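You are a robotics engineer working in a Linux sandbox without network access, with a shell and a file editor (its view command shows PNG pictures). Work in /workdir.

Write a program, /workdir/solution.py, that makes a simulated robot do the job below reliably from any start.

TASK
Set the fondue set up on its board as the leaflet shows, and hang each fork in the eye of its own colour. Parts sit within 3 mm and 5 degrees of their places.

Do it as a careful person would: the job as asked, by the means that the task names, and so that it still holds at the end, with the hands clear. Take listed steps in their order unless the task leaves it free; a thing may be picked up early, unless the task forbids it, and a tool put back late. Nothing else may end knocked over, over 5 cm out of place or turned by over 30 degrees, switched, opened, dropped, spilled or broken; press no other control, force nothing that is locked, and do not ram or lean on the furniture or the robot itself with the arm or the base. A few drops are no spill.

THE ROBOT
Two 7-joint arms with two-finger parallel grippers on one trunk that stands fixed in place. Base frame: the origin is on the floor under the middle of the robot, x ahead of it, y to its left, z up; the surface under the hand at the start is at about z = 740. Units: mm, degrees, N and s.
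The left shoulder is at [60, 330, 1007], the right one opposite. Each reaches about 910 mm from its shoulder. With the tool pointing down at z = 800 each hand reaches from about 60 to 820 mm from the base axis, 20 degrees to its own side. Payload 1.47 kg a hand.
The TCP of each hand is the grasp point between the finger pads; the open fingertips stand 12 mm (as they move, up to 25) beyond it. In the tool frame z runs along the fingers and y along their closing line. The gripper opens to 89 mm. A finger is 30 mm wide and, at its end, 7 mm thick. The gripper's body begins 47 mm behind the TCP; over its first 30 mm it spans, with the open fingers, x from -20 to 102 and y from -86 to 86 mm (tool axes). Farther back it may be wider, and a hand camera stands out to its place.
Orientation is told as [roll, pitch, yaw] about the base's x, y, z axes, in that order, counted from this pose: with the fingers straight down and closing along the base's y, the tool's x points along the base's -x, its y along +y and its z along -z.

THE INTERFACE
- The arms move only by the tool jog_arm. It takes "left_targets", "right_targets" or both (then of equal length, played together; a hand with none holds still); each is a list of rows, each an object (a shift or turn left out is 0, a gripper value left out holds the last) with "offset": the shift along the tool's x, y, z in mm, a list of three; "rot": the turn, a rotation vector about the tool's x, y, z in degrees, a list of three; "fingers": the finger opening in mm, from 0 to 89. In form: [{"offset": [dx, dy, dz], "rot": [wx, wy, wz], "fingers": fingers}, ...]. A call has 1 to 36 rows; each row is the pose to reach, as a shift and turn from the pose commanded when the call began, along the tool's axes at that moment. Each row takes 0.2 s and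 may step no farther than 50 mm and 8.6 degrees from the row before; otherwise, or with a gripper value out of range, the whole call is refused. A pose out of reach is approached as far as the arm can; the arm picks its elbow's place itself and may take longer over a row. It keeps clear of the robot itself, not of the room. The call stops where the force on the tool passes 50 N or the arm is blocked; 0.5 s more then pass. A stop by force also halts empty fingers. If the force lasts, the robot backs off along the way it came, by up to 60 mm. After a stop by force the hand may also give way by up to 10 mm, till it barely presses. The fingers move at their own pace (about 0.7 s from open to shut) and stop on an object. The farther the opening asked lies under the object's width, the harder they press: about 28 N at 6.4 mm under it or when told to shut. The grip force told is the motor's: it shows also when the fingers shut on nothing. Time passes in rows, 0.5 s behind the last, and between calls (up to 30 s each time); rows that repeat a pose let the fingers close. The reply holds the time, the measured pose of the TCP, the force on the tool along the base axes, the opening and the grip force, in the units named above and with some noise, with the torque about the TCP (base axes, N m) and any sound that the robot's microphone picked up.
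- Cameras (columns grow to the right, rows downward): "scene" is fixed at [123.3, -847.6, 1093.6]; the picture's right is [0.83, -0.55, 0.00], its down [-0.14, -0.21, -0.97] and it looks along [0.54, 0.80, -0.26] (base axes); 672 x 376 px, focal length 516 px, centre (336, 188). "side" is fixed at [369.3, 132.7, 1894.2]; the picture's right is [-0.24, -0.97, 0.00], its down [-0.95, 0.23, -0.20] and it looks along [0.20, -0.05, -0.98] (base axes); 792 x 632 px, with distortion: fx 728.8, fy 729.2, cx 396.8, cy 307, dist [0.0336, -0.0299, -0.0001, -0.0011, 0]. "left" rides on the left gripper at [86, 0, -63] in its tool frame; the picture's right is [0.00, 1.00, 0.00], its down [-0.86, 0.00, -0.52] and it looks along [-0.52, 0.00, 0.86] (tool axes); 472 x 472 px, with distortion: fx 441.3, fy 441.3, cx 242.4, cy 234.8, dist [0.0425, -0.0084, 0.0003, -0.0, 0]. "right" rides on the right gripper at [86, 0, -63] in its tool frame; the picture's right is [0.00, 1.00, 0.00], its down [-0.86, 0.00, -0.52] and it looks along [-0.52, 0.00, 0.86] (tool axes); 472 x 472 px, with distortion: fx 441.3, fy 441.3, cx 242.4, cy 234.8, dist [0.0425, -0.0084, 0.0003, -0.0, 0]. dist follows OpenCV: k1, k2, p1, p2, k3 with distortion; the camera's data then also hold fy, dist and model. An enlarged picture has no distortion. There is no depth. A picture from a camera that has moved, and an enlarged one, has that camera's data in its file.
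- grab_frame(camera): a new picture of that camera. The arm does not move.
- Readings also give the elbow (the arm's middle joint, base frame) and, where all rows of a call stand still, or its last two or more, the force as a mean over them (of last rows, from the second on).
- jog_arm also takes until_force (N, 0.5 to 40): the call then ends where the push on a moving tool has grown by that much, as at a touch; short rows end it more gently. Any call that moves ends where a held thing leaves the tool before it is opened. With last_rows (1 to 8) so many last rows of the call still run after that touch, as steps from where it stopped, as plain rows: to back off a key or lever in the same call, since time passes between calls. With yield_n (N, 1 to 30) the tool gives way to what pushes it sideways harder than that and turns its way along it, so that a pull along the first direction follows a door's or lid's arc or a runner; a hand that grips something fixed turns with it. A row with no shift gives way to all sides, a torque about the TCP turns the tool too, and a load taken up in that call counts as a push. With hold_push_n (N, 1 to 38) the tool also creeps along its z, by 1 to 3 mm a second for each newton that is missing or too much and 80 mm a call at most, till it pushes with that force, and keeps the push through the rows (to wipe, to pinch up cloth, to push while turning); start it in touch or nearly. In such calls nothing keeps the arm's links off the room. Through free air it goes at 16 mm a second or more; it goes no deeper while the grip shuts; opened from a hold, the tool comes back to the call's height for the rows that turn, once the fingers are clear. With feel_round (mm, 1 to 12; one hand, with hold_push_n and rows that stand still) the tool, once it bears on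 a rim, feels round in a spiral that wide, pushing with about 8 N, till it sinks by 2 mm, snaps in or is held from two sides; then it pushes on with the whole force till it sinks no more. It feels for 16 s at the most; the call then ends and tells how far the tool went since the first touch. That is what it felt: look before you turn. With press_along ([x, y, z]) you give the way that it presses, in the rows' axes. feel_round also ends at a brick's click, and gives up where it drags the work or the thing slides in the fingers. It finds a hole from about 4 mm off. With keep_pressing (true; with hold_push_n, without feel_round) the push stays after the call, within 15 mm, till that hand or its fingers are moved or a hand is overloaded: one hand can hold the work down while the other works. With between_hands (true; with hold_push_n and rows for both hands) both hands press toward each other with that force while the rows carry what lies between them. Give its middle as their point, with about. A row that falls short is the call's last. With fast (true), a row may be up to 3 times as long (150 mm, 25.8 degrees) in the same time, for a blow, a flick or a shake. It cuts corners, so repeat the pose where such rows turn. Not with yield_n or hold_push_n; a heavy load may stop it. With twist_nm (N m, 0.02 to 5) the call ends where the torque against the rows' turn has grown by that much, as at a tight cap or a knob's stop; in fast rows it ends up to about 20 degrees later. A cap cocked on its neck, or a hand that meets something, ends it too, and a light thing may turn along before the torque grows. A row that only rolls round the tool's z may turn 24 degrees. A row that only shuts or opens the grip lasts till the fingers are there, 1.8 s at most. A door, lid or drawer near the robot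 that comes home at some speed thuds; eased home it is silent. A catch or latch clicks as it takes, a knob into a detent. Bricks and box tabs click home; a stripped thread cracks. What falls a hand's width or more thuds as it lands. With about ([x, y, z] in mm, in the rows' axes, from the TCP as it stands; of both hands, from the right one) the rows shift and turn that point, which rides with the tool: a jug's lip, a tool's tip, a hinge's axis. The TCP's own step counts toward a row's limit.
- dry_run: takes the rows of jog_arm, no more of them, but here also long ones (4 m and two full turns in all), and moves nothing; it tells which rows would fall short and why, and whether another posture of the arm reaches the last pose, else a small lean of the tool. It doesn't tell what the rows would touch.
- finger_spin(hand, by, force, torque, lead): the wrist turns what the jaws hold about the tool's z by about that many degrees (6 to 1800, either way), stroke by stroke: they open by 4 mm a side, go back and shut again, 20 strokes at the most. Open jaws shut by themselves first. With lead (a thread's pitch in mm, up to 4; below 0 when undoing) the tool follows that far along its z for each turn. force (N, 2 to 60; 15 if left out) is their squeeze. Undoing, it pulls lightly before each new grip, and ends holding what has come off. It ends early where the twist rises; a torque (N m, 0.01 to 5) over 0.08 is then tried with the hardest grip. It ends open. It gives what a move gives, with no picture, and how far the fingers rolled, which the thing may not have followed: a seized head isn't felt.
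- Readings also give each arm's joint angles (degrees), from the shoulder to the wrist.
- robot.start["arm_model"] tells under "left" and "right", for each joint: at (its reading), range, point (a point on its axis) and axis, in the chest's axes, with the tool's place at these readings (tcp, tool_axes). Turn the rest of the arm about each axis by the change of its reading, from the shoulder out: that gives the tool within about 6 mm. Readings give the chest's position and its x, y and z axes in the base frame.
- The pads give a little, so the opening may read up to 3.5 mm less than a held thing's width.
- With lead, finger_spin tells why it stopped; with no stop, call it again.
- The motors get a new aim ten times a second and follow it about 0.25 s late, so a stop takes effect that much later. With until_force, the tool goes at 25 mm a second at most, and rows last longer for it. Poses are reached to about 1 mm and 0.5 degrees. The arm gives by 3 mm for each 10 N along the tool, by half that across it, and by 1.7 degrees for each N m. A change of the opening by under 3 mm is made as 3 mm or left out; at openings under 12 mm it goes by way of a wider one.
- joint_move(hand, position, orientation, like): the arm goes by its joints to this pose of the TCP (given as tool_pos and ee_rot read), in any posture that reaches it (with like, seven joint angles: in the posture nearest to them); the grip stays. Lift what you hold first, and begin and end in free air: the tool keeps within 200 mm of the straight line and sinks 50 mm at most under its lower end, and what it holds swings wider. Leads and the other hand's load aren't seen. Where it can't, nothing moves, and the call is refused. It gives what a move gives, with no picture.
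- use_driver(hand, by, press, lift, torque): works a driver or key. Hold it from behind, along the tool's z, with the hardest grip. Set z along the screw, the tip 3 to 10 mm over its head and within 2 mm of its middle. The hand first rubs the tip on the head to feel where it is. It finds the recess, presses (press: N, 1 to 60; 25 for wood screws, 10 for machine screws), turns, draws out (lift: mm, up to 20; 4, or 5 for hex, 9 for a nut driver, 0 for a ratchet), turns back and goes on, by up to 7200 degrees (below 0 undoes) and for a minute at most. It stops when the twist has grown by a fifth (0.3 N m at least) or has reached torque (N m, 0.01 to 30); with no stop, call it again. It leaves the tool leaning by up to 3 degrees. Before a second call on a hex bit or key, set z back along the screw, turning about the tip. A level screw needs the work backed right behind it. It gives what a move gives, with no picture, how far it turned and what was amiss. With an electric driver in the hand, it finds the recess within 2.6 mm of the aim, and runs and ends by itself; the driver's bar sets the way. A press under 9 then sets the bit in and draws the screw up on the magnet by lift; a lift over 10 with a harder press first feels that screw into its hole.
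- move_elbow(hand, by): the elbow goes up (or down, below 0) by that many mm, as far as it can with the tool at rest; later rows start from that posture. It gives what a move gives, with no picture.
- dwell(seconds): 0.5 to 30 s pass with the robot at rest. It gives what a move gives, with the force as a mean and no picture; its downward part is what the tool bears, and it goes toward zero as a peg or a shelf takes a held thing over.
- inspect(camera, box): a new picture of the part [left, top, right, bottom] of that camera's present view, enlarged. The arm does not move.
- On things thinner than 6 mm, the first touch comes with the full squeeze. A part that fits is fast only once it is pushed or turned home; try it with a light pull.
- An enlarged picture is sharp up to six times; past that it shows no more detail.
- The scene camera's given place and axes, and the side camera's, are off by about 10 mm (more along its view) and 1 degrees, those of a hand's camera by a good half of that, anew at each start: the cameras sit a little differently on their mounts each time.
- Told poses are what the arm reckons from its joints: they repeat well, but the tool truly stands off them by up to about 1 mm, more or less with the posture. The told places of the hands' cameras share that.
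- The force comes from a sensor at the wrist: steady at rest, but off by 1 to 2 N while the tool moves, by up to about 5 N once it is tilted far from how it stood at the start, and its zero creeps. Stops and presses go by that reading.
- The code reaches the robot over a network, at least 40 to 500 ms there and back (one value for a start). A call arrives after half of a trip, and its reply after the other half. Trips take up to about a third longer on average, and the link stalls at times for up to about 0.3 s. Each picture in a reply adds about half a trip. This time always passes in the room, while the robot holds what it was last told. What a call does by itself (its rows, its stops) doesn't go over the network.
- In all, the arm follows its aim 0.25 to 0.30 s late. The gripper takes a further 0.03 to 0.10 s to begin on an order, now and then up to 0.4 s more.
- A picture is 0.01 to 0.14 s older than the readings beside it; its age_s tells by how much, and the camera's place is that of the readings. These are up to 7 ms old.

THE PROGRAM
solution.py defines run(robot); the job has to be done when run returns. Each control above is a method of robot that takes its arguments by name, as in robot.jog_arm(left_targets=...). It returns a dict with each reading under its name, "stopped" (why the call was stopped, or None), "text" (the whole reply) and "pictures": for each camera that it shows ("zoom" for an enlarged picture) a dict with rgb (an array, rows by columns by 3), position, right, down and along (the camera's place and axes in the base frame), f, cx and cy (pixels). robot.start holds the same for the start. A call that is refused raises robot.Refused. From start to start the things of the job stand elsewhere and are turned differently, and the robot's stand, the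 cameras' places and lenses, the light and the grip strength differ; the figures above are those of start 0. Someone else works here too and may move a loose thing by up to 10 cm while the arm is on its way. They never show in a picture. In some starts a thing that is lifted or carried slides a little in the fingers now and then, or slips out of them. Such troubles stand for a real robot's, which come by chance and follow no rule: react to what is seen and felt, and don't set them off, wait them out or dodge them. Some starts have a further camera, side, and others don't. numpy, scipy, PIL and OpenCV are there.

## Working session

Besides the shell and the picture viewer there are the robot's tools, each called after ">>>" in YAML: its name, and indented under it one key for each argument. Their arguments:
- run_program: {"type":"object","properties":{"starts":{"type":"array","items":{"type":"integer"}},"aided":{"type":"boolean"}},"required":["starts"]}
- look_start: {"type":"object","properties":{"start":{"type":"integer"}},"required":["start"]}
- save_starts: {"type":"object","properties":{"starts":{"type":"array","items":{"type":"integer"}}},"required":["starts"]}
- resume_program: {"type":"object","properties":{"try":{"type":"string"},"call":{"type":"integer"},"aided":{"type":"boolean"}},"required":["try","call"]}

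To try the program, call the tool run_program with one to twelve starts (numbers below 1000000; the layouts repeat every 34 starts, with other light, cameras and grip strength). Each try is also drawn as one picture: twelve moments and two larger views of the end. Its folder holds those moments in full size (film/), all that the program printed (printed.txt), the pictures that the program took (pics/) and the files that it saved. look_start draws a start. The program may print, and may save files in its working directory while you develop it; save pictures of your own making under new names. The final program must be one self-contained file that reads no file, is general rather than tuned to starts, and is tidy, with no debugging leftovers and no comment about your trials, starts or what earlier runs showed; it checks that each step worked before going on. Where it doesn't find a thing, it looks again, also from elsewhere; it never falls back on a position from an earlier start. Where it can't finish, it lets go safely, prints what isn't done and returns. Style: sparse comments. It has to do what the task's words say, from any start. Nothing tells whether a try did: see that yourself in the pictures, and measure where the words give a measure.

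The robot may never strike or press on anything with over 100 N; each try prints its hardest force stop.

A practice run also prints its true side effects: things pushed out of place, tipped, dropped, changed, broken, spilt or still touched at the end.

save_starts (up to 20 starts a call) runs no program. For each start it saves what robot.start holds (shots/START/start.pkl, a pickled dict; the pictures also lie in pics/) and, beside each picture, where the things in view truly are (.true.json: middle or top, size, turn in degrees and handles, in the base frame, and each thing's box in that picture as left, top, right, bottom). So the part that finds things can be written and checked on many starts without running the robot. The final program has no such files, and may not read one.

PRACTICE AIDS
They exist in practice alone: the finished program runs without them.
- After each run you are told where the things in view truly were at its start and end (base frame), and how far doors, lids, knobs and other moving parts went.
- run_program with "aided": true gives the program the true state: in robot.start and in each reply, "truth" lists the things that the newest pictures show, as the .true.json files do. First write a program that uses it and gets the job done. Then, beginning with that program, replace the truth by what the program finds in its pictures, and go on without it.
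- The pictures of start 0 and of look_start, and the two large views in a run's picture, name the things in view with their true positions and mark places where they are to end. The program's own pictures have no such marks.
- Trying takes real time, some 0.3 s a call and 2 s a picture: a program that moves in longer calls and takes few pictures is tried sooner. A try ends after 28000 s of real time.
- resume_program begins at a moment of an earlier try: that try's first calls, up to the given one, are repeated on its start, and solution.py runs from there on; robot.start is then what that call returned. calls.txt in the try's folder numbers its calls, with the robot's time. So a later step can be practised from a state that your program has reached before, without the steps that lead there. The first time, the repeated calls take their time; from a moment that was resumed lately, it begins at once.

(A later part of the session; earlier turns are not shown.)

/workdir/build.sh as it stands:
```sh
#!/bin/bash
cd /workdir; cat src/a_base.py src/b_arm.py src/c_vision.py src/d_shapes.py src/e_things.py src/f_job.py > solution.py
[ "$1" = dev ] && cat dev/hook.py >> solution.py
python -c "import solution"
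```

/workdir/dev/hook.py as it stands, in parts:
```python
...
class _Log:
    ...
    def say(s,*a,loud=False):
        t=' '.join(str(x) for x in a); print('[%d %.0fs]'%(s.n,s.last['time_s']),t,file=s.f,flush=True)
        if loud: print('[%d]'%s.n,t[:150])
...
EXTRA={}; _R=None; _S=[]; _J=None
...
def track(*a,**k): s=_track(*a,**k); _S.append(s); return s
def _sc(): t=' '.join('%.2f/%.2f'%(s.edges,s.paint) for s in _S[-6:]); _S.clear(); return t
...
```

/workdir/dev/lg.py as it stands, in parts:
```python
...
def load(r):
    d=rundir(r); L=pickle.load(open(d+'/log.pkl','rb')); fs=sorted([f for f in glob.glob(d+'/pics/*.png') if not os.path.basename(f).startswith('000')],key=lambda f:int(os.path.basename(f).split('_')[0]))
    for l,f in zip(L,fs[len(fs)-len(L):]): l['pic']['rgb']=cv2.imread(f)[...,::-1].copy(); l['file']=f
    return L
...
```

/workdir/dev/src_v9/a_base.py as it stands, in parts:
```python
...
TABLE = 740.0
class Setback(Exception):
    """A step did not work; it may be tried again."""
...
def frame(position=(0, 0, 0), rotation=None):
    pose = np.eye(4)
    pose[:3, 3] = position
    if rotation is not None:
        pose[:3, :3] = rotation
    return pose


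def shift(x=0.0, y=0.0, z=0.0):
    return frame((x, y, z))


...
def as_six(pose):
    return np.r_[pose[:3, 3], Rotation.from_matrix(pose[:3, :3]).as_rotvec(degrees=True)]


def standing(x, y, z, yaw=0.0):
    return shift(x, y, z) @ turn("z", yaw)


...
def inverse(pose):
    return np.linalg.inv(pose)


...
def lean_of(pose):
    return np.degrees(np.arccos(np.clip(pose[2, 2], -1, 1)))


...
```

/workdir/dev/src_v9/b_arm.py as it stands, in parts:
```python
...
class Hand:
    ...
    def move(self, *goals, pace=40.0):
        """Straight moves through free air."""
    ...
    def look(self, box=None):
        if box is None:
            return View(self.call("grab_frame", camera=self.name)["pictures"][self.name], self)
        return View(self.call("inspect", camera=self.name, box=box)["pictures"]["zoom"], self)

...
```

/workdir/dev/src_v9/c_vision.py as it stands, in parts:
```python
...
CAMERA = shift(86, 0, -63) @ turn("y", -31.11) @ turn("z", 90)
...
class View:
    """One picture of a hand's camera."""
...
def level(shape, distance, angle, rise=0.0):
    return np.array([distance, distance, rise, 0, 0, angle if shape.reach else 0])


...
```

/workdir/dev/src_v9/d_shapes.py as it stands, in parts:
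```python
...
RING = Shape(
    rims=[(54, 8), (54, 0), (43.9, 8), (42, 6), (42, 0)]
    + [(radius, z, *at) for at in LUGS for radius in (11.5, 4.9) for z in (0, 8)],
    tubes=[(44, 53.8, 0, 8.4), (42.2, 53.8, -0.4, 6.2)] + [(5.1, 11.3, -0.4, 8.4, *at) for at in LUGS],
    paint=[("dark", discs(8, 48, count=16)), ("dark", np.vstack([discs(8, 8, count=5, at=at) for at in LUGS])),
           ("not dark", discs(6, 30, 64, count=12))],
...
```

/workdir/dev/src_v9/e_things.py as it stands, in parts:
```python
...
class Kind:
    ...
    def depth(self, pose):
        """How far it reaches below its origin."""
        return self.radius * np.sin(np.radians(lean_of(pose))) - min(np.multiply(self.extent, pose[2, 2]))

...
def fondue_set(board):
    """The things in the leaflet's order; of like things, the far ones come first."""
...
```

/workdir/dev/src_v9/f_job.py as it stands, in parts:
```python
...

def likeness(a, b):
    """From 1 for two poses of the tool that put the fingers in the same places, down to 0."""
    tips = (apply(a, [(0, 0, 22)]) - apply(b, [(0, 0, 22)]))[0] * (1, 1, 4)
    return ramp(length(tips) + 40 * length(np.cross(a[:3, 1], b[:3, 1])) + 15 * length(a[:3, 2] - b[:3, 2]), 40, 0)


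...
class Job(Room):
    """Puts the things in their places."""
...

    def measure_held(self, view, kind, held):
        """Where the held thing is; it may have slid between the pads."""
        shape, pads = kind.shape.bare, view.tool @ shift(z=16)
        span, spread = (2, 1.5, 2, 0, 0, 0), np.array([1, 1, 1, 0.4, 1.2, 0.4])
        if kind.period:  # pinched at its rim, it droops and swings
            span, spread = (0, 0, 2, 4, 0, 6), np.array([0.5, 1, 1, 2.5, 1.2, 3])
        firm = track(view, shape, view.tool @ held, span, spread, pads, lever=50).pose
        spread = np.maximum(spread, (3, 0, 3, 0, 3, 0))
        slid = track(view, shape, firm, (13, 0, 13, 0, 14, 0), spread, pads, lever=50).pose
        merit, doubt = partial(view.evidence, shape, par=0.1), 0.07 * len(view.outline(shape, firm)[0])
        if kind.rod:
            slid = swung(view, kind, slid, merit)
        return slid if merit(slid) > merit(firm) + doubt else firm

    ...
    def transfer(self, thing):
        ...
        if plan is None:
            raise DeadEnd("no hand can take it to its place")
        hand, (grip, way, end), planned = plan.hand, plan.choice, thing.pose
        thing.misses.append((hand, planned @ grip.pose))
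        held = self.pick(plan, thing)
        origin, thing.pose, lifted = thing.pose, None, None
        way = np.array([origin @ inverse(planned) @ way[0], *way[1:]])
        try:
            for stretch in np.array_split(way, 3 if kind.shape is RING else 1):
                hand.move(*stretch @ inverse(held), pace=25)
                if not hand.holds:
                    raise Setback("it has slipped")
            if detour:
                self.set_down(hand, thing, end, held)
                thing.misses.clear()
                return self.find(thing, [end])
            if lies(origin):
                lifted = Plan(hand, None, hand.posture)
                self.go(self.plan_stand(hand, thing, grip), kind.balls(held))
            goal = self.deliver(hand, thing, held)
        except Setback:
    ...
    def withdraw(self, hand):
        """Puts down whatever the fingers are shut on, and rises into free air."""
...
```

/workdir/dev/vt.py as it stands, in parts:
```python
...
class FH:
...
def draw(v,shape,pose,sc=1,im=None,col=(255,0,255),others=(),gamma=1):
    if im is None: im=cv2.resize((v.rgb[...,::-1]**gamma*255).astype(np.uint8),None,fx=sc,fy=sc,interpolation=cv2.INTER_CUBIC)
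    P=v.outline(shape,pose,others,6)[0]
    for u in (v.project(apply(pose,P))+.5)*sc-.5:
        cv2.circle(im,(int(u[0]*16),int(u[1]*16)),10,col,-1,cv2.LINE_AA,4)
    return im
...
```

View /workdir/dev/m.png

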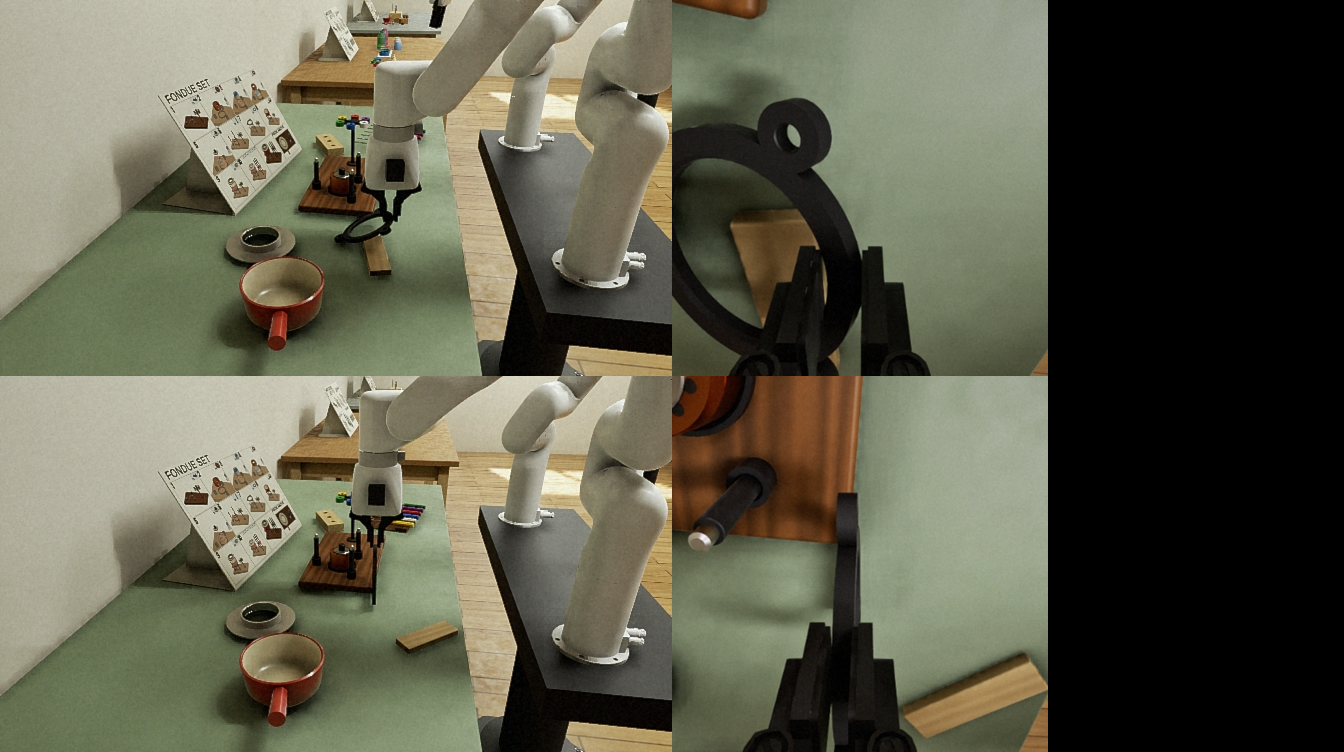

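```bash
cd /workdir && cat > dev/ends.py <<'E'
# first and last film frame of each run side by side -> dev/m.png ; also lists the mishap calls
import sys,glob
from PIL import Image, ImageDraw
runs=sorted(sum([glob.glob(a) for a in sys.argv[1:]],[]))
M=Image.new('RGB',(1344,376*len(runs)))
for i,r in enumerate(runs):
    f=sorted(glob.glob(r+'/film/*.png'))
    for j,n in enumerate((f[0],f[-1])):
        im=Image.open(n).convert('RGB').resize((672,376),Image.LANCZOS); ImageDraw.Draw(im).text((4,4),r[-12:],fill='red'); M.paste(im,(672*j,376*i))
    print(r,Image.open(f[0]).size,'dwell at',[l.split()[1] for l in open(r+'/calls.txt') if 'dwell' in l])
M.save('/workdir/dev/m.png')
E
python dev/ends.py 'runs/035_start20[12346]'; cat dev/hook.py
```

```text
runs/035_start201 (640, 400) dwell at []
runs/035_start202 (640, 400) dwell at []
runs/035_start203 (640, 400) dwell at []
runs/035_start204 (640, 400) dwell at []
runs/035_start206 (640, 400) dwell at []


# ---- dev logging
import pickle as _pk, time as _time, traceback as _tb
np.set_printoptions(precision=1,suppress=True,linewidth=190)
class _Log:
    def __init__(s, r): s.r=r; s.start=r.start; s.Refused=r.Refused; s.log=[]; s.last=dict(r.start); s.truth=r.start.get('truth') or []; s.tag='survey'; s.n=0; s.hand='left'; s.p0=0; s.f=open('out.txt','w')
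    def say(s,*a,loud=False):
        t=' '.join(str(x) for x in a); print('[%d %.0fs]'%(s.n,s.last['time_s']),t,file=s.f,flush=True)
        if loud: print('[%d]'%s.n,t[:150])
    def __getattr__(s, n):
        def f(**k):
            s.n+=1
            o=getattr(s.r,n)(**k)
            s.last.update({a:b for a,b in o.items() if a not in('pictures','truth')})
            if o.get('truth') is not None: s.truth=o['truth']
            for c,p in (o.get('pictures') or {}).items():
                s.log.append(dict(tag=s.tag,call=s.n,hand=k.get('camera'),pic={a:b for a,b in p.items() if a!='rgb'},read={a:b for a,b in s.last.items() if a not in('pictures','truth','text','arm_model')},truth=o.get('truth'),extra=dict(EXTRA)))
            if o.get('stopped') and 'changed by as much' not in o['stopped']: s.say('   [stopped]',o['stopped'][:75] if 'left the tool' not in o['stopped'] else 'left the tool','moved',(np.array(o[s.hand+'_tool_pos'])-s.p0).round(),'gap',o[s.hand+'_finger_gap'],loud=True)
            t=o.get('text') or ''
            if 'sound' in t or 'hear' in t: s.say('   [sound]',[l for l in t.split('\n') if 'sound' in l or 'hear' in l])
            return o
        return f
EXTRA={}; _R=None; _S=[]; _J=None
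_TN={'snuffer':'burner snuffer','pot':'fondue pot'}
def _tp(t):
    c=np.array(t['centre']); z=t['foot_top_z'][0]; n=t['name']
    if n=='stove ring': return standing(c[0],c[1],c[2]-4,t['yaw'])@shift(0,-9.7)
    if n=='fondue pot': return standing(c[0],c[1],z,t['yaw']-90)@shift(-30)
    if 'fork' in n: return shift(*c) if t['foot_top_z'][1]-z>100 else standing(*c,t['yaw']+90)@shift(-57.5)
    if 'board' in n: return standing(c[0],c[1],z,t['yaw'])@shift(100)
    return standing(c[0],c[1],z,0)
def _err(name,pose):
    n=_TN.get(name,'stove leg' if 'leg' in name else name.replace(' fork',' fondue fork')); T=[_tp(t) for t in _R.truth if t['name']==n]
    if not T or pose is None: return ''
    T=min(T,key=lambda T:offset(T,pose)); return 'err%s'%(pose-T)[:3,3]
_track=track
def track(*a,**k): s=_track(*a,**k); _S.append(s); return s
def _sc(): t=' '.join('%.2f/%.2f'%(s.edges,s.paint) for s in _S[-6:]); _S.clear(); return t
def _wrap(cls,name,after=None,before=None):
    old=getattr(cls,name)
    def f(self,*a,**k):
        if before: before(self,*a,**k)
        try: r=old(self,*a,**k)
        except Setback as e:
            if not hasattr(e,'told'): e.told=1; _R.say('  SETBACK',_R.tag,'in',name+':',str(e)[:45] if 'left the tool' not in str(e) else 'slip',_sc(),loud=True)
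            raise
        if after: after(self,r,*a,**k)
        return r
    setattr(cls,name,f)
def _tag(t,**ex): _R.tag=t; EXTRA.clear(); EXTRA.update(ex,mounts={h.name:(h.mount,h.balance) for h in _J.hands},board=_J.board,leaflet=_J.leaflet,things={t.name:(t.pose,t.sits) for t in _J.things})
def _nm(t): return t.name.replace(' ','_')
_wrap(Room,'calibrate',lambda s,r,h:_R.say('mount',h.name,as_six(h.mount),_err('fondue board',s.board),_sc()),lambda s,h:_tag('board'))
_wrap(Room,'find_board',lambda s,r,v:_R.say('board found',s.board[:3,3],'%.1f'%yaw_of(s.board),_err('fondue board',s.board),_sc()))
_wrap(Room,'survey',lambda s,r:_R.say('brink','[np.float64(%.1f)'%s.brink,'leaflet',s.leaflet[:2,3],'missing',[t.name for t in s.things if t.pose is None],_sc()[:0]))
_wrap(Room,'find',lambda s,r,t,h:_R.say('  found',t.name,_rel(s,t),_err(t.name,s.pose_of(t)),_sc()[:0],loud=t.sits is None),lambda s,t,h:_tag('find '+_nm(t)))
_wrap(Room,'confirm',lambda s,r,v,t,sp:_R.say('  confirm',_sc(),_err(t.name,t.pose)))
_wrap(Room,'verify',lambda s,r,v,t,p:_R.say('  verify',t.name,r,_sc(),t.sits is not None and (t.sits-t.place)[:3,3],_err(t.name,s.pose_of(t)),loud=False))
def _rel(s,t):
    p=s.pose_of(t)
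    if p is None: return ''
    return '%s rel %s lean %.1f yaw %.1f'%('sits' if t.sits is not None else 'loose',(inverse(s.board@t.place)@p)[:3,3],lean_of(p),wrap(yaw_of(p)-yaw_of(s.board@t.place),t.kind.period or 360))
_wrap(Room,'examine',lambda s,r,t,g,e=():(_R.say('  examine',t.name,len(g),t.kind.middle(g[0][0]).round(),r and 'e%.2f p%.2f lean %.0f %s'%(r.seen.edges,r.seen.paint,lean_of(r.seen.pose),_err(t.name,r.seen.pose)),_sc()[:0]),_tag('find '+_nm(t))),lambda s,t,g,e=():_tag('examine '+_nm(t),pose=g[0][0],n_earlier=len(e)))
_wrap(Job,'pick',lambda s,r,p,t:(_R.say('  picked gap',p.hand.gap,'force',_R.last[p.hand.name+'_finger_force']),setattr(_R,'hand',p.hand.name),setattr(_R,'p0',p.hand.pose[:3,3])),lambda s,p,t:(_tag('look '+_nm(t),grip=p.choice[0].pose),_R.say(t.name,p.hand.name,'tilt %.0f margin %.0f'%(180-lean_of(t.pose@p.choice[0].pose),p.margin))))
_wrap(Job,'sight',lambda s,r,h,t,held,b=None:_R.say('  sight',_sc(),'held moved',as_six(inverse(held)@r[0]),'SLID' if length(as_six(inverse(held)@r[0]))>4 else '','board',(r[1]@t.place-s.board@t.place)[:2,3],'%.1f'%wrap(yaw_of(r[1])-yaw_of(s.board)),_err('fondue board',r[1])),lambda s,h,t,held,b=None:_tag(('sight ' if b is None else 'hover ')+_nm(t),held=held))
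_judge=judge; _LJ=[None]
def judge(*a,**k): _LJ[0]=_judge(*a,**k); return _LJ[0]
def _wit(s,r,h,t,held):
    P=h.pose@r[0]; T=[x for x in _R.truth if x['name']=='fondue pot']; B=[x for x in _R.truth if x['name']=='fondue board']; e=''
    if T and B: e='err rel board %s tilt %s/%.1f yaw %.1f'%(apply(inverse(_tp(B[0])),[T[0]['centre']])[0]-apply(inverse(s.board)@P,[(30,0,34.5)])[0],T[0]['tilt'],lean_of(P),wrap(T[0]['yaw']-B[0]['yaw']-90-yaw_of(P)+yaw_of(s.board)))
    _R.say('  witness moved',as_six(inverse(held)@r[0]),e,_sc(),loud=False)
_wrap(Job,'witness',_wit,lambda s,h,t,held:_tag('witness '+_nm(t),pose=h.pose@held,balls=h.balls()))
_wrap(Job,'lower',lambda s,r,h,k,tool:_R.say('  lower' if r<6 else '  lower %s HIGH'%_R.tag,'%.1f'%r,_R.last[h.name+'_contact_force'],loud=r>=6))
_wrap(Job,'let_go',None,lambda s,h,t,p:_tag('after '+_nm(t),pose=p))
_wrap(Job,'set_down',lambda s,r,h,t,p,held:_R.say('  set down',t.name,p[:3,3],'lean %.0f'%lean_of(p),loud=True))
for _n in ('transfer','deliver','withdraw','refind_board'): _wrap(Job,_n)
PRESET=0; UPTO=99
_fs=fondue_set
def fondue_set(b):
    T=_fs(b)
    for t in T[:PRESET]: t.sits=t.place
    return T[:UPTO]
_id=Room.identify
def _idn(s,v):
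    keep=s.things; pre=[t for t in keep if t.sits is not None]
    for t in pre: t.pose=s.board@t.sits
    _id(s,v)
Room.identify=_idn
ALWAYS=False
if ALWAYS:
    _v=Room.verify
    def _vv(s,v,t,p):
        _v(s,v,t,p); t.sits=None; return False
    Room.verify=_vv
_init=Job.__init__
def _i(s,r):
    global _J; _init(s,r); _J=s
Job.__init__=_i
_run=run
def run(robot):
    global _R; _R=_Log(robot)
    try: _run(_R)
    finally:
        import resource; _pk.dump(_R.log,open('log.pkl','wb')); print('rss',resource.getrusage(0).ru_maxrss//1000,'time %.0f'%_R.last['time_s'])
```

View /workdir/dev/m.png

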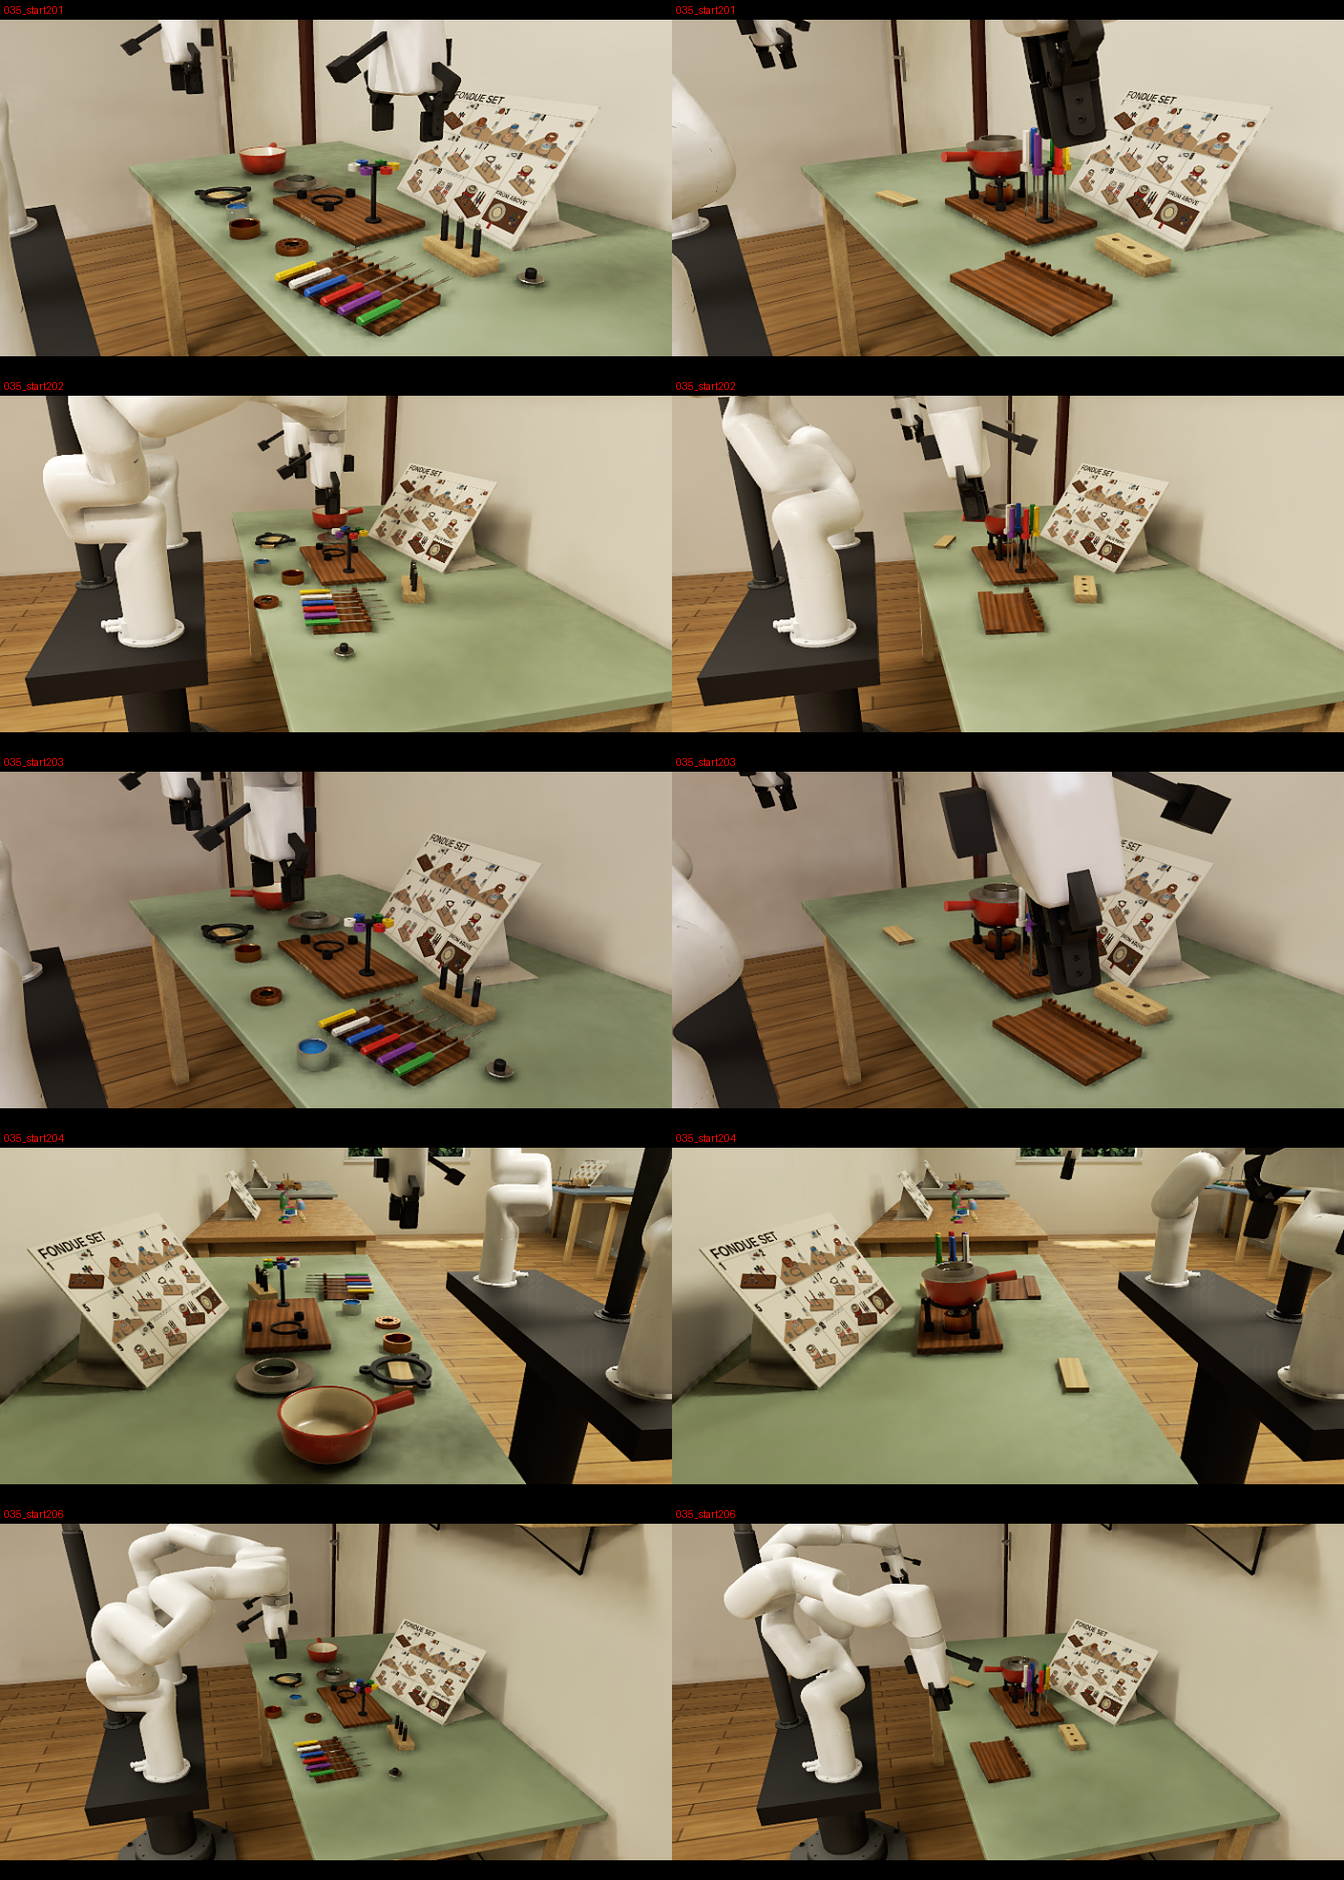

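```bash
cd /workdir && python - <<'E'
p='src/f_job.py'
s=open(p).read()
s=s.replace('''            for stretch in np.array_split(way, 3 if kind.shape is RING else 1):
                hand.move(*stretch @ inverse(held), pace=25)
                if not hand.holds:
                    raise Setback("it has slipped")
            if detour:''','''            self.carry(hand, kind, held, way)
            if detour:''')
s=s.replace('''    def measure_held(self, view, kind, held):''','''    def carry(self, hand, kind, held, way):
        """The ring goes in short stretches: once it tips between the pads, it would sweep the table."""
        for stretch in np.split(way, (1, 2, 4, 6) if kind.shape is RING else ()):
            hand.move(*stretch @ inverse(held), pace=25)
            if not hand.holds:
                raise Setback("it has slipped")
            if kind.shape is RING and trails(hand.look(), kind, held):
                self.withdraw(hand)
                raise Setback("it has tipped between the pads")

    def measure_held(self, view, kind, held):''')
s=s.replace('''def likeness(a, b):''','''def trails(view, kind, held):
    """Whether a thing that is held by its rim has tipped so far that it touches down."""
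    span, spread = (0, 0, 4, 44, 12, 0), (3, 3, 3, 3, 3, 3)
    pose = track(view, kind.shape.bare, view.tool @ held, span, spread, view.tool @ shift(z=12), lever=50).pose
    return lean_of(pose) > 14 and pose[2, 3] - kind.depth(pose) < TABLE + 18


def likeness(a, b):''')
open(p,'w').write(s)
h=open('dev/hook.py').read()
h=h.replace("PRESET=0;","""_tr=trails
def trails(v,k,held):
    _R.log[-1]['tag']='trail'; _R.log[-1]['extra']=dict(EXTRA,held=held)
    r=_tr(v,k,held); p=_S[-1].pose; _R.say('  trails',r,'lean %.1f low %.0f'%(lean_of(p),p[2,3]-k.depth(p)-TABLE),_sc(),loud=True); return r
PRESET=0;""")
open('dev/hook.py','w').write(h)
E
./build.sh dev; cat dev/vt.py; cat runs/038_start205/pics/*left.json; cat runs/035_start205/pics/239_left.json
```

```text
import sys,time; sys.path[:0]=['/workdir/dev']
from lg import *
exec(''.join(open('/workdir/src/'+f).read() for f in ('a_base.py','b_arm.py','c_vision.py','d_shapes.py','e_things.py','f_job.py')))
np.set_printoptions(precision=2,suppress=True,linewidth=190)
class FH:
    def __init__(s,n): s.name=n; s.mount=np.eye(4); s.balance=np.ones(3,np.float32)
def views(run,want=None):
    L=load(run); H={n:FH(n) for n in('left','right')}; V=[]
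    for l in L:
        if want and not any(w in l['tag'] for w in want): continue
        h=H[l['hand']]; r=l['read']; h.gap=r[h.name+'_finger_gap']; h.pose=frame(r[h.name+'_tool_pos'])
        v=View(l['pic'],h); v.tag=l['tag']; v.l=l; V.append(v)
    return V,H
FORK={c:fork_shape(c) for c in EYES}
SH={'fondue board':BOARD,'burner bowl':BOWL,'fuel tin':TIN,'burner cover':COVER,'burner snuffer':SNUFFER,'stove leg':LEG,'stove ring':RING,'fondue pot':POT,'splash guard':GUARD,**{c+' fondue fork':FORK[c] for c in EYES}}
NM=dict(bowl='burner bowl',tin='fuel tin',cover='burner cover',snuffer='burner snuffer',leg='stove leg',ring='stove ring',pot='fondue pot',guard='splash guard',**{c:c+' fondue fork' for c in EYES})
LIE=turn('y',-90); OLDFORK=shift(-57.5)@LIE
def tpose(t):
    c=np.array(t['centre']); z=t['foot_top_z'][0]; n=t['name']
    if n=='stove ring': return standing(c[0],c[1],c[2]-4,t['yaw'])@shift(0,-9.7)
    if n=='fondue pot': return standing(c[0],c[1],z,t['yaw']-90)@shift(-30)
    if 'fork' in n: return standing(*c,t['yaw']+90)@OLDFORK
    if 'board' in n: return standing(c[0],c[1],z,t['yaw'])@shift(100)
    return standing(c[0],c[1],z,0)
def draw(v,shape,pose,sc=1,im=None,col=(255,0,255),others=(),gamma=1):
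    if im is None: im=cv2.resize((v.rgb[...,::-1]**gamma*255).astype(np.uint8),None,fx=sc,fy=sc,interpolation=cv2.INTER_CUBIC)
    P=v.outline(shape,pose,others,6)[0]
    for u in (v.project(apply(pose,P))+.5)*sc-.5:
        cv2.circle(im,(int(u[0]*16),int(u[1]*16)),10,col,-1,cv2.LINE_AA,4)
    return im
RUNS=['/workdir/runs/011_start%d'%i for i in (2,3,4,6,8,22)]+['/workdir/runs/009_start30']
def tr(v,name): return [tpose(t) for t in v.l['truth'] if t['name']==name]
def calib(V,H,verbose=False):
    for n,h in H.items():
        S=[v for v in V if v.hand is h and v.tag=='survey']; h.balance=white_balance(S[0])
        B=[v for v in V if v.hand is h and v.tag=='board']+[S[2],S[3]]; T=tr(B[0],'fondue board')[0]
        B=[v for v in B if tr(v,'fondue board') and offset(tr(v,'fondue board')[0],T)<2]
        ss=[track(v,BOARD,T,level(BOARD,18,3,12),(10,10,10,1,1,3)) for v in B]
        keep=[i for i,s in enumerate(ss) if s.share>.3 and s.edges>.35]
        if not keep: continue
        flat=standing(*ss[keep[0]].pose[:3,3],yaw_of(ss[keep[0]].pose))
        poses=[ss[i].pose for i in keep]
        pose,corr,mis=calibrate([B[i] for i in keep],BOARD,poses,at_height(flat,TABLE)); h.mount=corr
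        if verbose: print(n,len(keep),'mount',as_six(corr),'mis %.2f'%mis,'err',as_six(inverse(T@shift(-100))@pose@shift(-100))[[0,1,5]],[(round(float(s.edges),2),round(float(s.share),2)) for s in ss],np.array([judge(B[i],BOARD,pose).edges for i in keep]))
import functools,pickle,os
def ready(r,*want):
    V,H=views(r,want); f='/workdir/dev/cal_%s.pkl'%os.path.basename(r)
    if os.path.exists(f):
        for n,(m,b) in pickle.load(open(f,'rb')).items(): H[n].mount,H[n].balance=m,b
    else:
        V2,H2=views(r,('survey','board')); calib(V2,H2)
        for n in H: H[n].mount,H[n].balance=H2[n].mount,H2[n].balance
        pickle.dump({n:(h.mount,h.balance) for n,h in H.items()},open(f,'wb'))
    return V
def crop(v,shape,pose,size=400,gamma=.7,others=(),pad=1.15):
    P=v.project(apply(pose,v.outline(shape,pose,others,3)[0])); lo,hi=P.min(0),P.max(0); c=(lo+hi)/2; w=(hi-lo).max()*pad+8; sc=size/w
    M=np.array([[sc,0,size/2-sc*c[0]],[0,sc,size/2-sc*c[1]]]); im=cv2.warpAffine((v.rgb[...,::-1]**gamma*255).astype(np.uint8),M,(size,size),flags=cv2.INTER_CUBIC)
    for u in v.project(apply(pose,v.outline(shape,pose,others,9/sc)[0]))@M[:,:2].T+M[:,2]:
        cv2.circle(im,(int(u[0]*16),int(u[1]*16)),14,(255,0,255) ,-1,cv2.LINE_AA,4)
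    return im
def label(im,t): cv2.putText(im,t,(4,14),0,.45,(0,255,255),1,cv2.LINE_AA); return im
def logged(r,*want):
    """views of a run of the real program, with its own calibration"""
    V,H=views(r,want)
    last=load_last(r)
    for n,(m,b) in last['mounts'].items(): H[n].mount,H[n].balance=m,b
    return V
def load_last(r): return pickle.load(open(rundir(r)+'/log.pkl','rb'))[-1]['extra']
def state(v):
    e=v.l['extra']; J=Job.__new__(Job); J.surveyed=True; J.parked=set(); J.board=e['board']; J.leaflet=e['leaflet']; J.things=fondue_set(J.board)
    for t in J.things: t.pose,t.sits=e['things'][t.name]
    return J,{t.name.replace(' ','_'):t for t in J.things}
{"position": [441.1, 189.9, 875.3], "right": [-0.9878, -0.1559, 0.0026], "down": [-0.1317, 0.8427, 0.522], "along": [-0.0836, 0.5153, -0.8529], "f": 441.3, "cx": 242.4, "cy": 234.8, "fy": 441.3, "dist": [0.0425, -0.0084, 0.0003, -0.0, 0], "model": "radial", "age_s": 0.115}{"position": [421.0, 249.0, 901.9], "right": [-0.9755, -0.22, -0.0025], "down": [-0.19, 0.8367, 0.5135], "along": [-0.1109, 0.5014, -0.858], "f": 441.3, "cx": 242.4, "cy": 234.8, "fy": 441.3, "dist": [0.0425, -0.0084, 0.0003, -0.0, 0], "model": "radial", "age_s": 0.118}
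```

```bash
cd /workdir/dev && cat > r1.py <<'E'
from vt import *
import json,glob
from PIL import Image
def V(png,js,gap):
    p=json.load(open(js)); p['rgb']=np.array(Image.open(png).convert('RGB')); h=FH('left'); h.gap=gap
    R=Rotation.from_matrix(np.transpose([p[k] for k in('right','down','along')])).as_matrix()
    h.pose=frame(p['position'],R)@inverse(CAMERA); return View(p,h)
a=V('../runs/035_start205/pics/239_left.png','../runs/035_start205/pics/239_left.json',27)
ring=standing(457,346,752,-77)@shift(0,-9.7)
s=track(a,RING,ring,level(RING,12,8),level(RING,4,4)); print(s.edges,(s.pose-ring)[:3,3])
held=inverse(a.tool@shift(z=70))@s.pose
js=glob.glob('../runs/038_start205/pics/*left.json')[0]
b=V(js[:-4]+'png',js,15.1)
kind=[t for t in fondue_set(shift(600,0,740)) if t.name=='stove ring'][0].kind
t=time.time(); print(trails(b,kind,held),time.time()-t)
span, spread = (0, 0, 4, 44, 12, 0), (3, 3, 3, 3, 3, 3)
s=track(b, kind.shape.bare, b.tool @ held, span, spread, b.tool @ shift(z=12), lever=50); print(s.edges,s.paint,lean_of(s.pose),s.pose[:3,3],s.pose[2,3]-kind.depth(s.pose)-TABLE,as_six(held))
cv2.imwrite('m.png',draw(b,RING,s.pose,1.5,gamma=.7))
E
OMP_NUM_THREADS=1 python r1.py
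```

```text
0.36506656343279387 [6.24 7.73 0.  ]
True 0.22847890853881836
0.10682585320575401 0.7350642035510748 40.913022504668525 [463.52 287.03 761.51] -26.948563414674936 [ -7.37 -54.17  16.69 179.86   0.14   0.33]
```

View /workdir/dev/m.png

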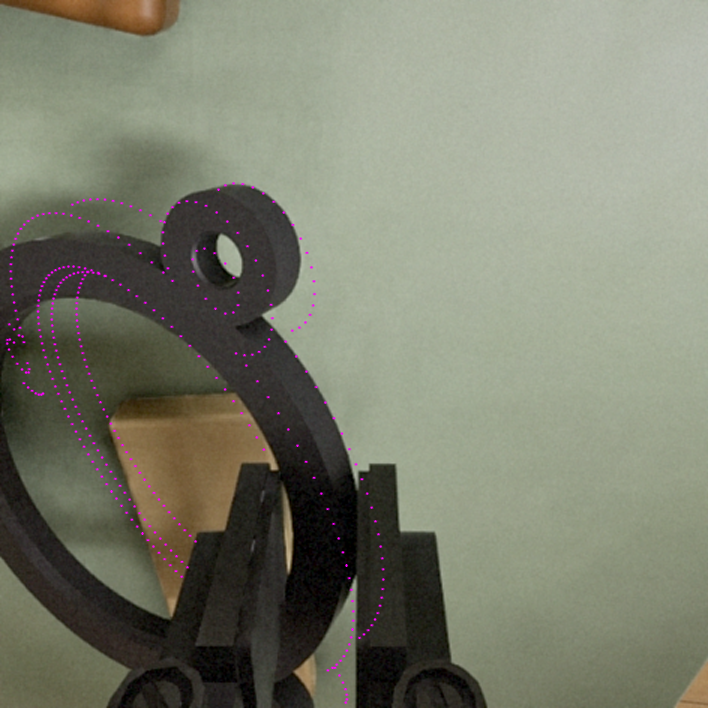

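```bash
cd /workdir && python - <<'E'
h=open('dev/hook.py').read()
h=h.replace("ALWAYS=False","""STOP=8
_fit=Job.fit
Job.fit=lambda s,t:_fit(s,t) if s.things.index(t)<STOP else None
ALWAYS=False""")
open('dev/hook.py','w').write(h)
E
./build.sh dev
```

```text
(no output)
```

>>> run_program:
  starts: [205,133,134,135]
  aided: true

```text
start 205: the program ran to its end; ended at 480 s after 287 calls; force stops 0; side effects: none; picture: runs/039_start205/film.png
truly, at the start (base frame, mm): fondue board middle [547.0, 43.0, 812.0], turned -92.0 degrees; stove leg middle [618.0, -180.0, 785.0], turned -63.0 degrees; stove leg middle [636.0, -216.0, 785.0], turned -63.0 degrees; stove leg middle [654.0, -252.0, 785.0], turned -63.0 degrees; burner bowl middle [338.0, 67.0, 753.0], turned 159.0 degrees; fuel tin middle [316.0, -130.0, 756.0], turned 5.0 degrees; burner cover middle [380.0, -40.0, 747.0], turned 74.0 degrees; burner snuffer middle [648.0, -346.0, 752.0], turned 32.0 degrees; stove ring middle [457.0, 346.0, 756.0], turned -77.0 degrees; fondue pot middle [575.0, 557.0, 775.0], turned -168.0 degrees; splash guard middle [677.0, 342.0, 753.0], turned -12.0 degrees; red fondue fork middle [451.0, -312.0, 761.0], turned -102.0 degrees; yellow fondue fork middle [473.0, -212.0, 761.0], turned -102.0 degrees; green fondue fork middle [437.0, -378.0, 761.0], turned -102.0 degrees; blue fondue fork middle [459.0, -279.0, 761.0], turned -102.0 degrees; white fondue fork middle [466.0, -245.0, 761.0], turned -102.0 degrees
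truly, at the end (base frame, mm): fondue board middle [547.0, 43.0, 812.0], turned -92.0 degrees; stove leg middle [611.0, 102.0, 800.0], turned -40.0 degrees; stove leg middle [519.0, 159.0, 800.0], turned -28.0 degrees; stove leg middle [517.0, 51.0, 800.0], turned -31.0 degrees; burner bowl middle [549.0, 104.0, 773.0], turned 177.0 degrees; fuel tin middle [550.0, 104.0, 780.0], turned 44.0 degrees; burner cover middle [549.0, 105.0, 793.0], turned 38.0 degrees; burner snuffer middle [549.0, 105.0, 806.0], turned 74.0 degrees; stove ring middle [559.0, 104.0, 834.0], turned -91.0 degrees; fondue pot middle [575.0, 557.0, 775.0], turned -168.0 degrees; splash guard middle [677.0, 342.0, 753.0], turned -12.0 degrees; red fondue fork middle [451.0, -312.0, 761.0], turned -102.0 degrees; yellow fondue fork middle [473.0, -212.0, 761.0], turned -102.0 degrees; green fondue fork middle [437.0, -378.0, 761.0], turned -102.0 degrees; blue fondue fork middle [459.0, -279.0, 761.0], turned -102.0 degrees; white fondue fork middle [466.0, -245.0, 761.0], turned -102.0 degrees
[122]   SETBACK look fuel_tin in pick: the fingers closed to 0 mm 
[136]   found fuel tin loose rel [ 291.1 -208.5  -24. ] lean 0.0 yaw 91.8 err[ 0.2 -0.2  0. ] 
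[269]   trails False lean 0.4 low 63 0.71/0.93
[271]   trails False lean 0.5 low 45 0.68/0.88
[273]   trails False lean 0.4 low 125 0.73/1.00
[275]   trails False lean 0.3 low 126 0.69/0.95
[277]   trails False lean 2.5 low 128 0.36/0.92
Not done: pot, splash guard, green fork, yellow fork, blue fork, red fork, white fork, purple fork
rss 497 time 480

start 133: the program ran to its end; ended at 527 s after 278 calls; force stops 0; side effects: none; picture: runs/039_start133/film.png
truly, at the start (base frame, mm): fondue board middle [667.0, 39.0, 812.0], turned -87.0 degrees; stove leg middle [708.0, -215.0, 785.0], turned -95.0 degrees; stove leg middle [705.0, -254.0, 785.0], turned -95.0 degrees; stove leg middle [701.0, -294.0, 785.0], turned -95.0 degrees; burner bowl middle [454.0, 48.0, 753.0], turned -6.0 degrees; fuel tin middle [477.0, 143.0, 756.0], turned -20.0 degrees; burner cover middle [494.0, -69.0, 747.0], turned -105.0 degrees; burner snuffer middle [734.0, -373.0, 752.0], turned -60.0 degrees; stove ring middle [508.0, 292.0, 756.0], turned -78.0 degrees; fondue pot middle [707.0, 518.0, 775.0], turned 142.0 degrees; splash guard middle [699.0, 294.0, 753.0], turned -90.0 degrees; red fondue fork middle [517.0, -275.0, 761.0], turned -79.0 degrees; yellow fondue fork middle [499.0, -175.0, 761.0], turned -79.0 degrees; green fondue fork middle [530.0, -342.0, 761.0], turned -79.0 degrees; blue fondue fork middle [511.0, -242.0, 761.0], turned -79.0 degrees; white fondue fork middle [505.0, -209.0, 761.0], turned -79.0 degrees
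truly, at the end (base frame, mm): fondue board middle [667.0, 39.0, 812.0], turned -87.0 degrees; stove leg middle [635.0, 46.0, 800.0], turned -102.0 degrees; stove leg middle [630.0, 153.0, 800.0], turned -62.0 degrees; stove leg middle [726.0, 104.0, 800.0], turned -65.0 degrees; burner bowl middle [664.0, 101.0, 773.0], turned 9.0 degrees; fuel tin middle [665.0, 100.0, 780.0], turned -16.0 degrees; burner cover middle [664.0, 101.0, 793.0], turned -143.0 degrees; burner snuffer middle [665.0, 100.0, 806.0], turned -80.0 degrees; stove ring middle [674.0, 101.0, 834.0], turned -87.0 degrees; fondue pot middle [707.0, 518.0, 775.0], turned 142.0 degrees; splash guard middle [699.0, 294.0, 753.0], turned -90.0 degrees; red fondue fork middle [517.0, -275.0, 761.0], turned -79.0 degrees; yellow fondue fork middle [499.0, -175.0, 761.0], turned -79.0 degrees; green fondue fork middle [530.0, -342.0, 761.0], turned -79.0 degrees; blue fondue fork middle [511.0, -242.0, 761.0], turned -79.0 degrees; white fondue fork middle [505.0, -209.0, 761.0], turned -79.0 degrees
[132]   SETBACK hover snuffer in lower: nothing bears it in its place 
[139]   set down snuffer [ 734.9 -371.5  740. ] lean 0
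[162]   found snuffer loose rel [476.4  53.3 -54. ] lean 0.0 yaw 87.9 err[ 0.  -0.4 -0. ] 
[260]   trails False lean 0.2 low 62 0.76/0.95
[262]   trails False lean 0.5 low 45 0.75/0.89
[264]   trails False lean 0.2 low 126 0.76/0.94
[266]   trails False lean 0.1 low 126 0.76/0.90
[268]   trails False lean 0.4 low 135 0.70/0.98
Not done: pot, splash guard, green fork, yellow fork, blue fork, red fork, white fork, purple fork
rss 494 time 527

start 134: the program ran to its end; ended at 599 s after 302 calls; force stops 0; side effects: none; picture: runs/039_start134/film.png
truly, at the start (base frame, mm): fondue board middle [535.0, 0.0, 812.0], turned -90.0 degrees; stove leg middle [670.0, -203.0, 785.0], turned -109.0 degrees; stove leg middle [657.0, -241.0, 785.0], turned -109.0 degrees; stove leg middle [644.0, -279.0, 785.0], turned -109.0 degrees; burner bowl middle [387.0, -96.0, 753.0], turned -65.0 degrees; fuel tin middle [321.0, 2.0, 756.0], turned -125.0 degrees; burner cover middle [303.0, -231.0, 747.0], turned -38.0 degrees; burner snuffer middle [413.0, -502.0, 752.0], turned 27.0 degrees; stove ring middle [394.0, 263.0, 756.0], turned -113.0 degrees; fondue pot middle [642.0, 436.0, 775.0], turned 100.0 degrees; splash guard middle [598.0, 260.0, 753.0], turned -83.0 degrees; red fondue fork middle [462.0, -333.0, 761.0], turned -97.0 degrees; yellow fondue fork middle [474.0, -232.0, 761.0], turned -97.0 degrees; green fondue fork middle [454.0, -401.0, 761.0], turned -97.0 degrees; blue fondue fork middle [466.0, -300.0, 761.0], turned -97.0 degrees; white fondue fork middle [470.0, -266.0, 761.0], turned -97.0 degrees
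truly, at the end (base frame, mm): fondue board middle [535.0, 0.0, 812.0], turned -90.0 degrees; stove leg middle [504.0, 116.0, 800.0], turned -76.0 degrees; stove leg middle [504.0, 8.0, 800.0], turned -140.0 degrees; stove leg middle [596.0, 62.0, 800.0], turned -78.0 degrees; burner bowl middle [535.0, 62.0, 773.0], turned -42.0 degrees; fuel tin middle [535.0, 61.0, 780.0], turned -103.0 degrees; burner cover middle [535.0, 62.0, 793.0], turned -30.0 degrees; burner snuffer middle [536.0, 62.0, 806.0], turned 98.0 degrees; stove ring middle [545.0, 62.0, 834.0], turned -90.0 degrees; fondue pot middle [642.0, 436.0, 775.0], turned 100.0 degrees; splash guard middle [598.0, 260.0, 753.0], turned -83.0 degrees; red fondue fork middle [462.0, -333.0, 761.0], turned -97.0 degrees; yellow fondue fork middle [474.0, -232.0, 761.0], turned -97.0 degrees; green fondue fork middle [454.0, -401.0, 761.0], turned -97.0 degrees; blue fondue fork middle [466.0, -300.0, 761.0], turned -97.0 degrees; white fondue fork middle [470.0, -266.0, 761.0], turned -97.0 degrees
[135]   SETBACK look snuffer in pick: the fingers closed to 0 mm 
[150]   found snuffer loose rel [ 543.  -217.4  -54. ] lean 0.0 yaw 90.1 err[0.5 0.1 0. ] 
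[245]   trails False lean 0.0 low 63 0.75/0.96
[247]   trails False lean 0.2 low 46 0.75/0.91
[249]   trails False lean 0.3 low 125 0.71/0.98
[250]    [stopped] left the tool moved [  91. -139.  113.] gap 0.0
[251]   SETBACK look stove_ring in transfer: slip 
[273]   found stove ring loose rel [-134.6 -190.1  -82.6] lean 7.3 yaw 27.6 err[ 0.8  0.2 -0.6] 
[284]   trails False lean 6.8 low 50 0.78/0.95
[286]   trails False lean 5.0 low 48 0.76/0.89
[288]   trails False lean 1.5 low 132 0.79/0.95
[290]   trails False lean 0.5 low 134 0.76/0.98
[292]   trails False lean 0.1 low 136 0.68/0.93
Not done: pot, splash guard, green fork, yellow fork, blue fork, red fork, white fork, purple fork
rss 497 time 599

start 135: the program ran to its end; ended at 487 s after 276 calls; force stops 0; side effects: none; picture: runs/039_start135/film.png
truly, at the start (base frame, mm): fondue board middle [671.0, 44.0, 812.0], turned -93.0 degrees; stove leg middle [741.0, -190.0, 785.0], turned -90.0 degrees; stove leg middle [741.0, -230.0, 785.0], turned -90.0 degrees; stove leg middle [741.0, -270.0, 785.0], turned -90.0 degrees; burner bowl middle [512.0, 179.0, 753.0], turned -60.0 degrees; fuel tin middle [437.0, -253.0, 756.0], turned -127.0 degrees; burner cover middle [464.0, -26.0, 747.0], turned 69.0 degrees; burner snuffer middle [649.0, -411.0, 752.0], turned 4.0 degrees; stove ring middle [528.0, 337.0, 756.0], turned -89.0 degrees; fondue pot middle [704.0, 521.0, 775.0], turned -105.0 degrees; splash guard middle [756.0, 324.0, 753.0], turned -84.0 degrees; red fondue fork middle [590.0, -277.0, 761.0], turned -82.0 degrees; yellow fondue fork middle [577.0, -176.0, 761.0], turned -82.0 degrees; green fondue fork middle [599.0, -345.0, 761.0], turned -82.0 degrees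; blue fondue fork middle [586.0, -244.0, 761.0], turned -82.0 degrees; white fondue fork middle [581.0, -210.0, 761.0], turned -82.0 degrees
truly, at the end (base frame, mm): fondue board middle [671.0, 44.0, 812.0], turned -93.0 degrees; stove leg middle [735.0, 103.0, 800.0], turned -69.0 degrees; stove leg middle [640.0, 54.0, 800.0], turned -125.0 degrees; stove leg middle [645.0, 161.0, 800.0], turned -55.0 degrees; burner bowl middle [673.0, 105.0, 773.0], turned -62.0 degrees; fuel tin middle [674.0, 105.0, 780.0], turned -90.0 degrees; burner cover middle [674.0, 105.0, 793.0], turned 90.0 degrees; burner snuffer middle [673.0, 105.0, 806.0], turned 47.0 degrees; stove ring middle [683.0, 105.0, 834.0], turned -93.0 degrees; fondue pot middle [704.0, 521.0, 775.0], turned -105.0 degrees; splash guard middle [756.0, 324.0, 753.0], turned -84.0 degrees; red fondue fork middle [590.0, -277.0, 761.0], turned -82.0 degrees; yellow fondue fork middle [577.0, -176.0, 761.0], turned -82.0 degrees; green fondue fork middle [599.0, -345.0, 761.0], turned -82.0 degrees; blue fondue fork middle [586.0, -244.0, 761.0], turned -82.0 degrees; white fondue fork middle [581.0, -210.0, 761.0], turned -82.0 degrees
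[191]   lower hover leg_2 HIGH 15.9 [-0.8, 0.3, -0.7]
[258]   trails False lean 0.1 low 62 0.73/1.00
[260]   trails False lean 0.1 low 46 0.74/0.97
[262]   trails False lean 0.1 low 125 0.72/0.93
[264]   trails False lean 0.1 low 126 0.71/0.83
[266]   trails False lean 0.1 low 136 0.61/0.96
Not done: pot, splash guard, green fork, yellow fork, blue fork, red fork, white fork, purple fork
rss 506 time 487
```

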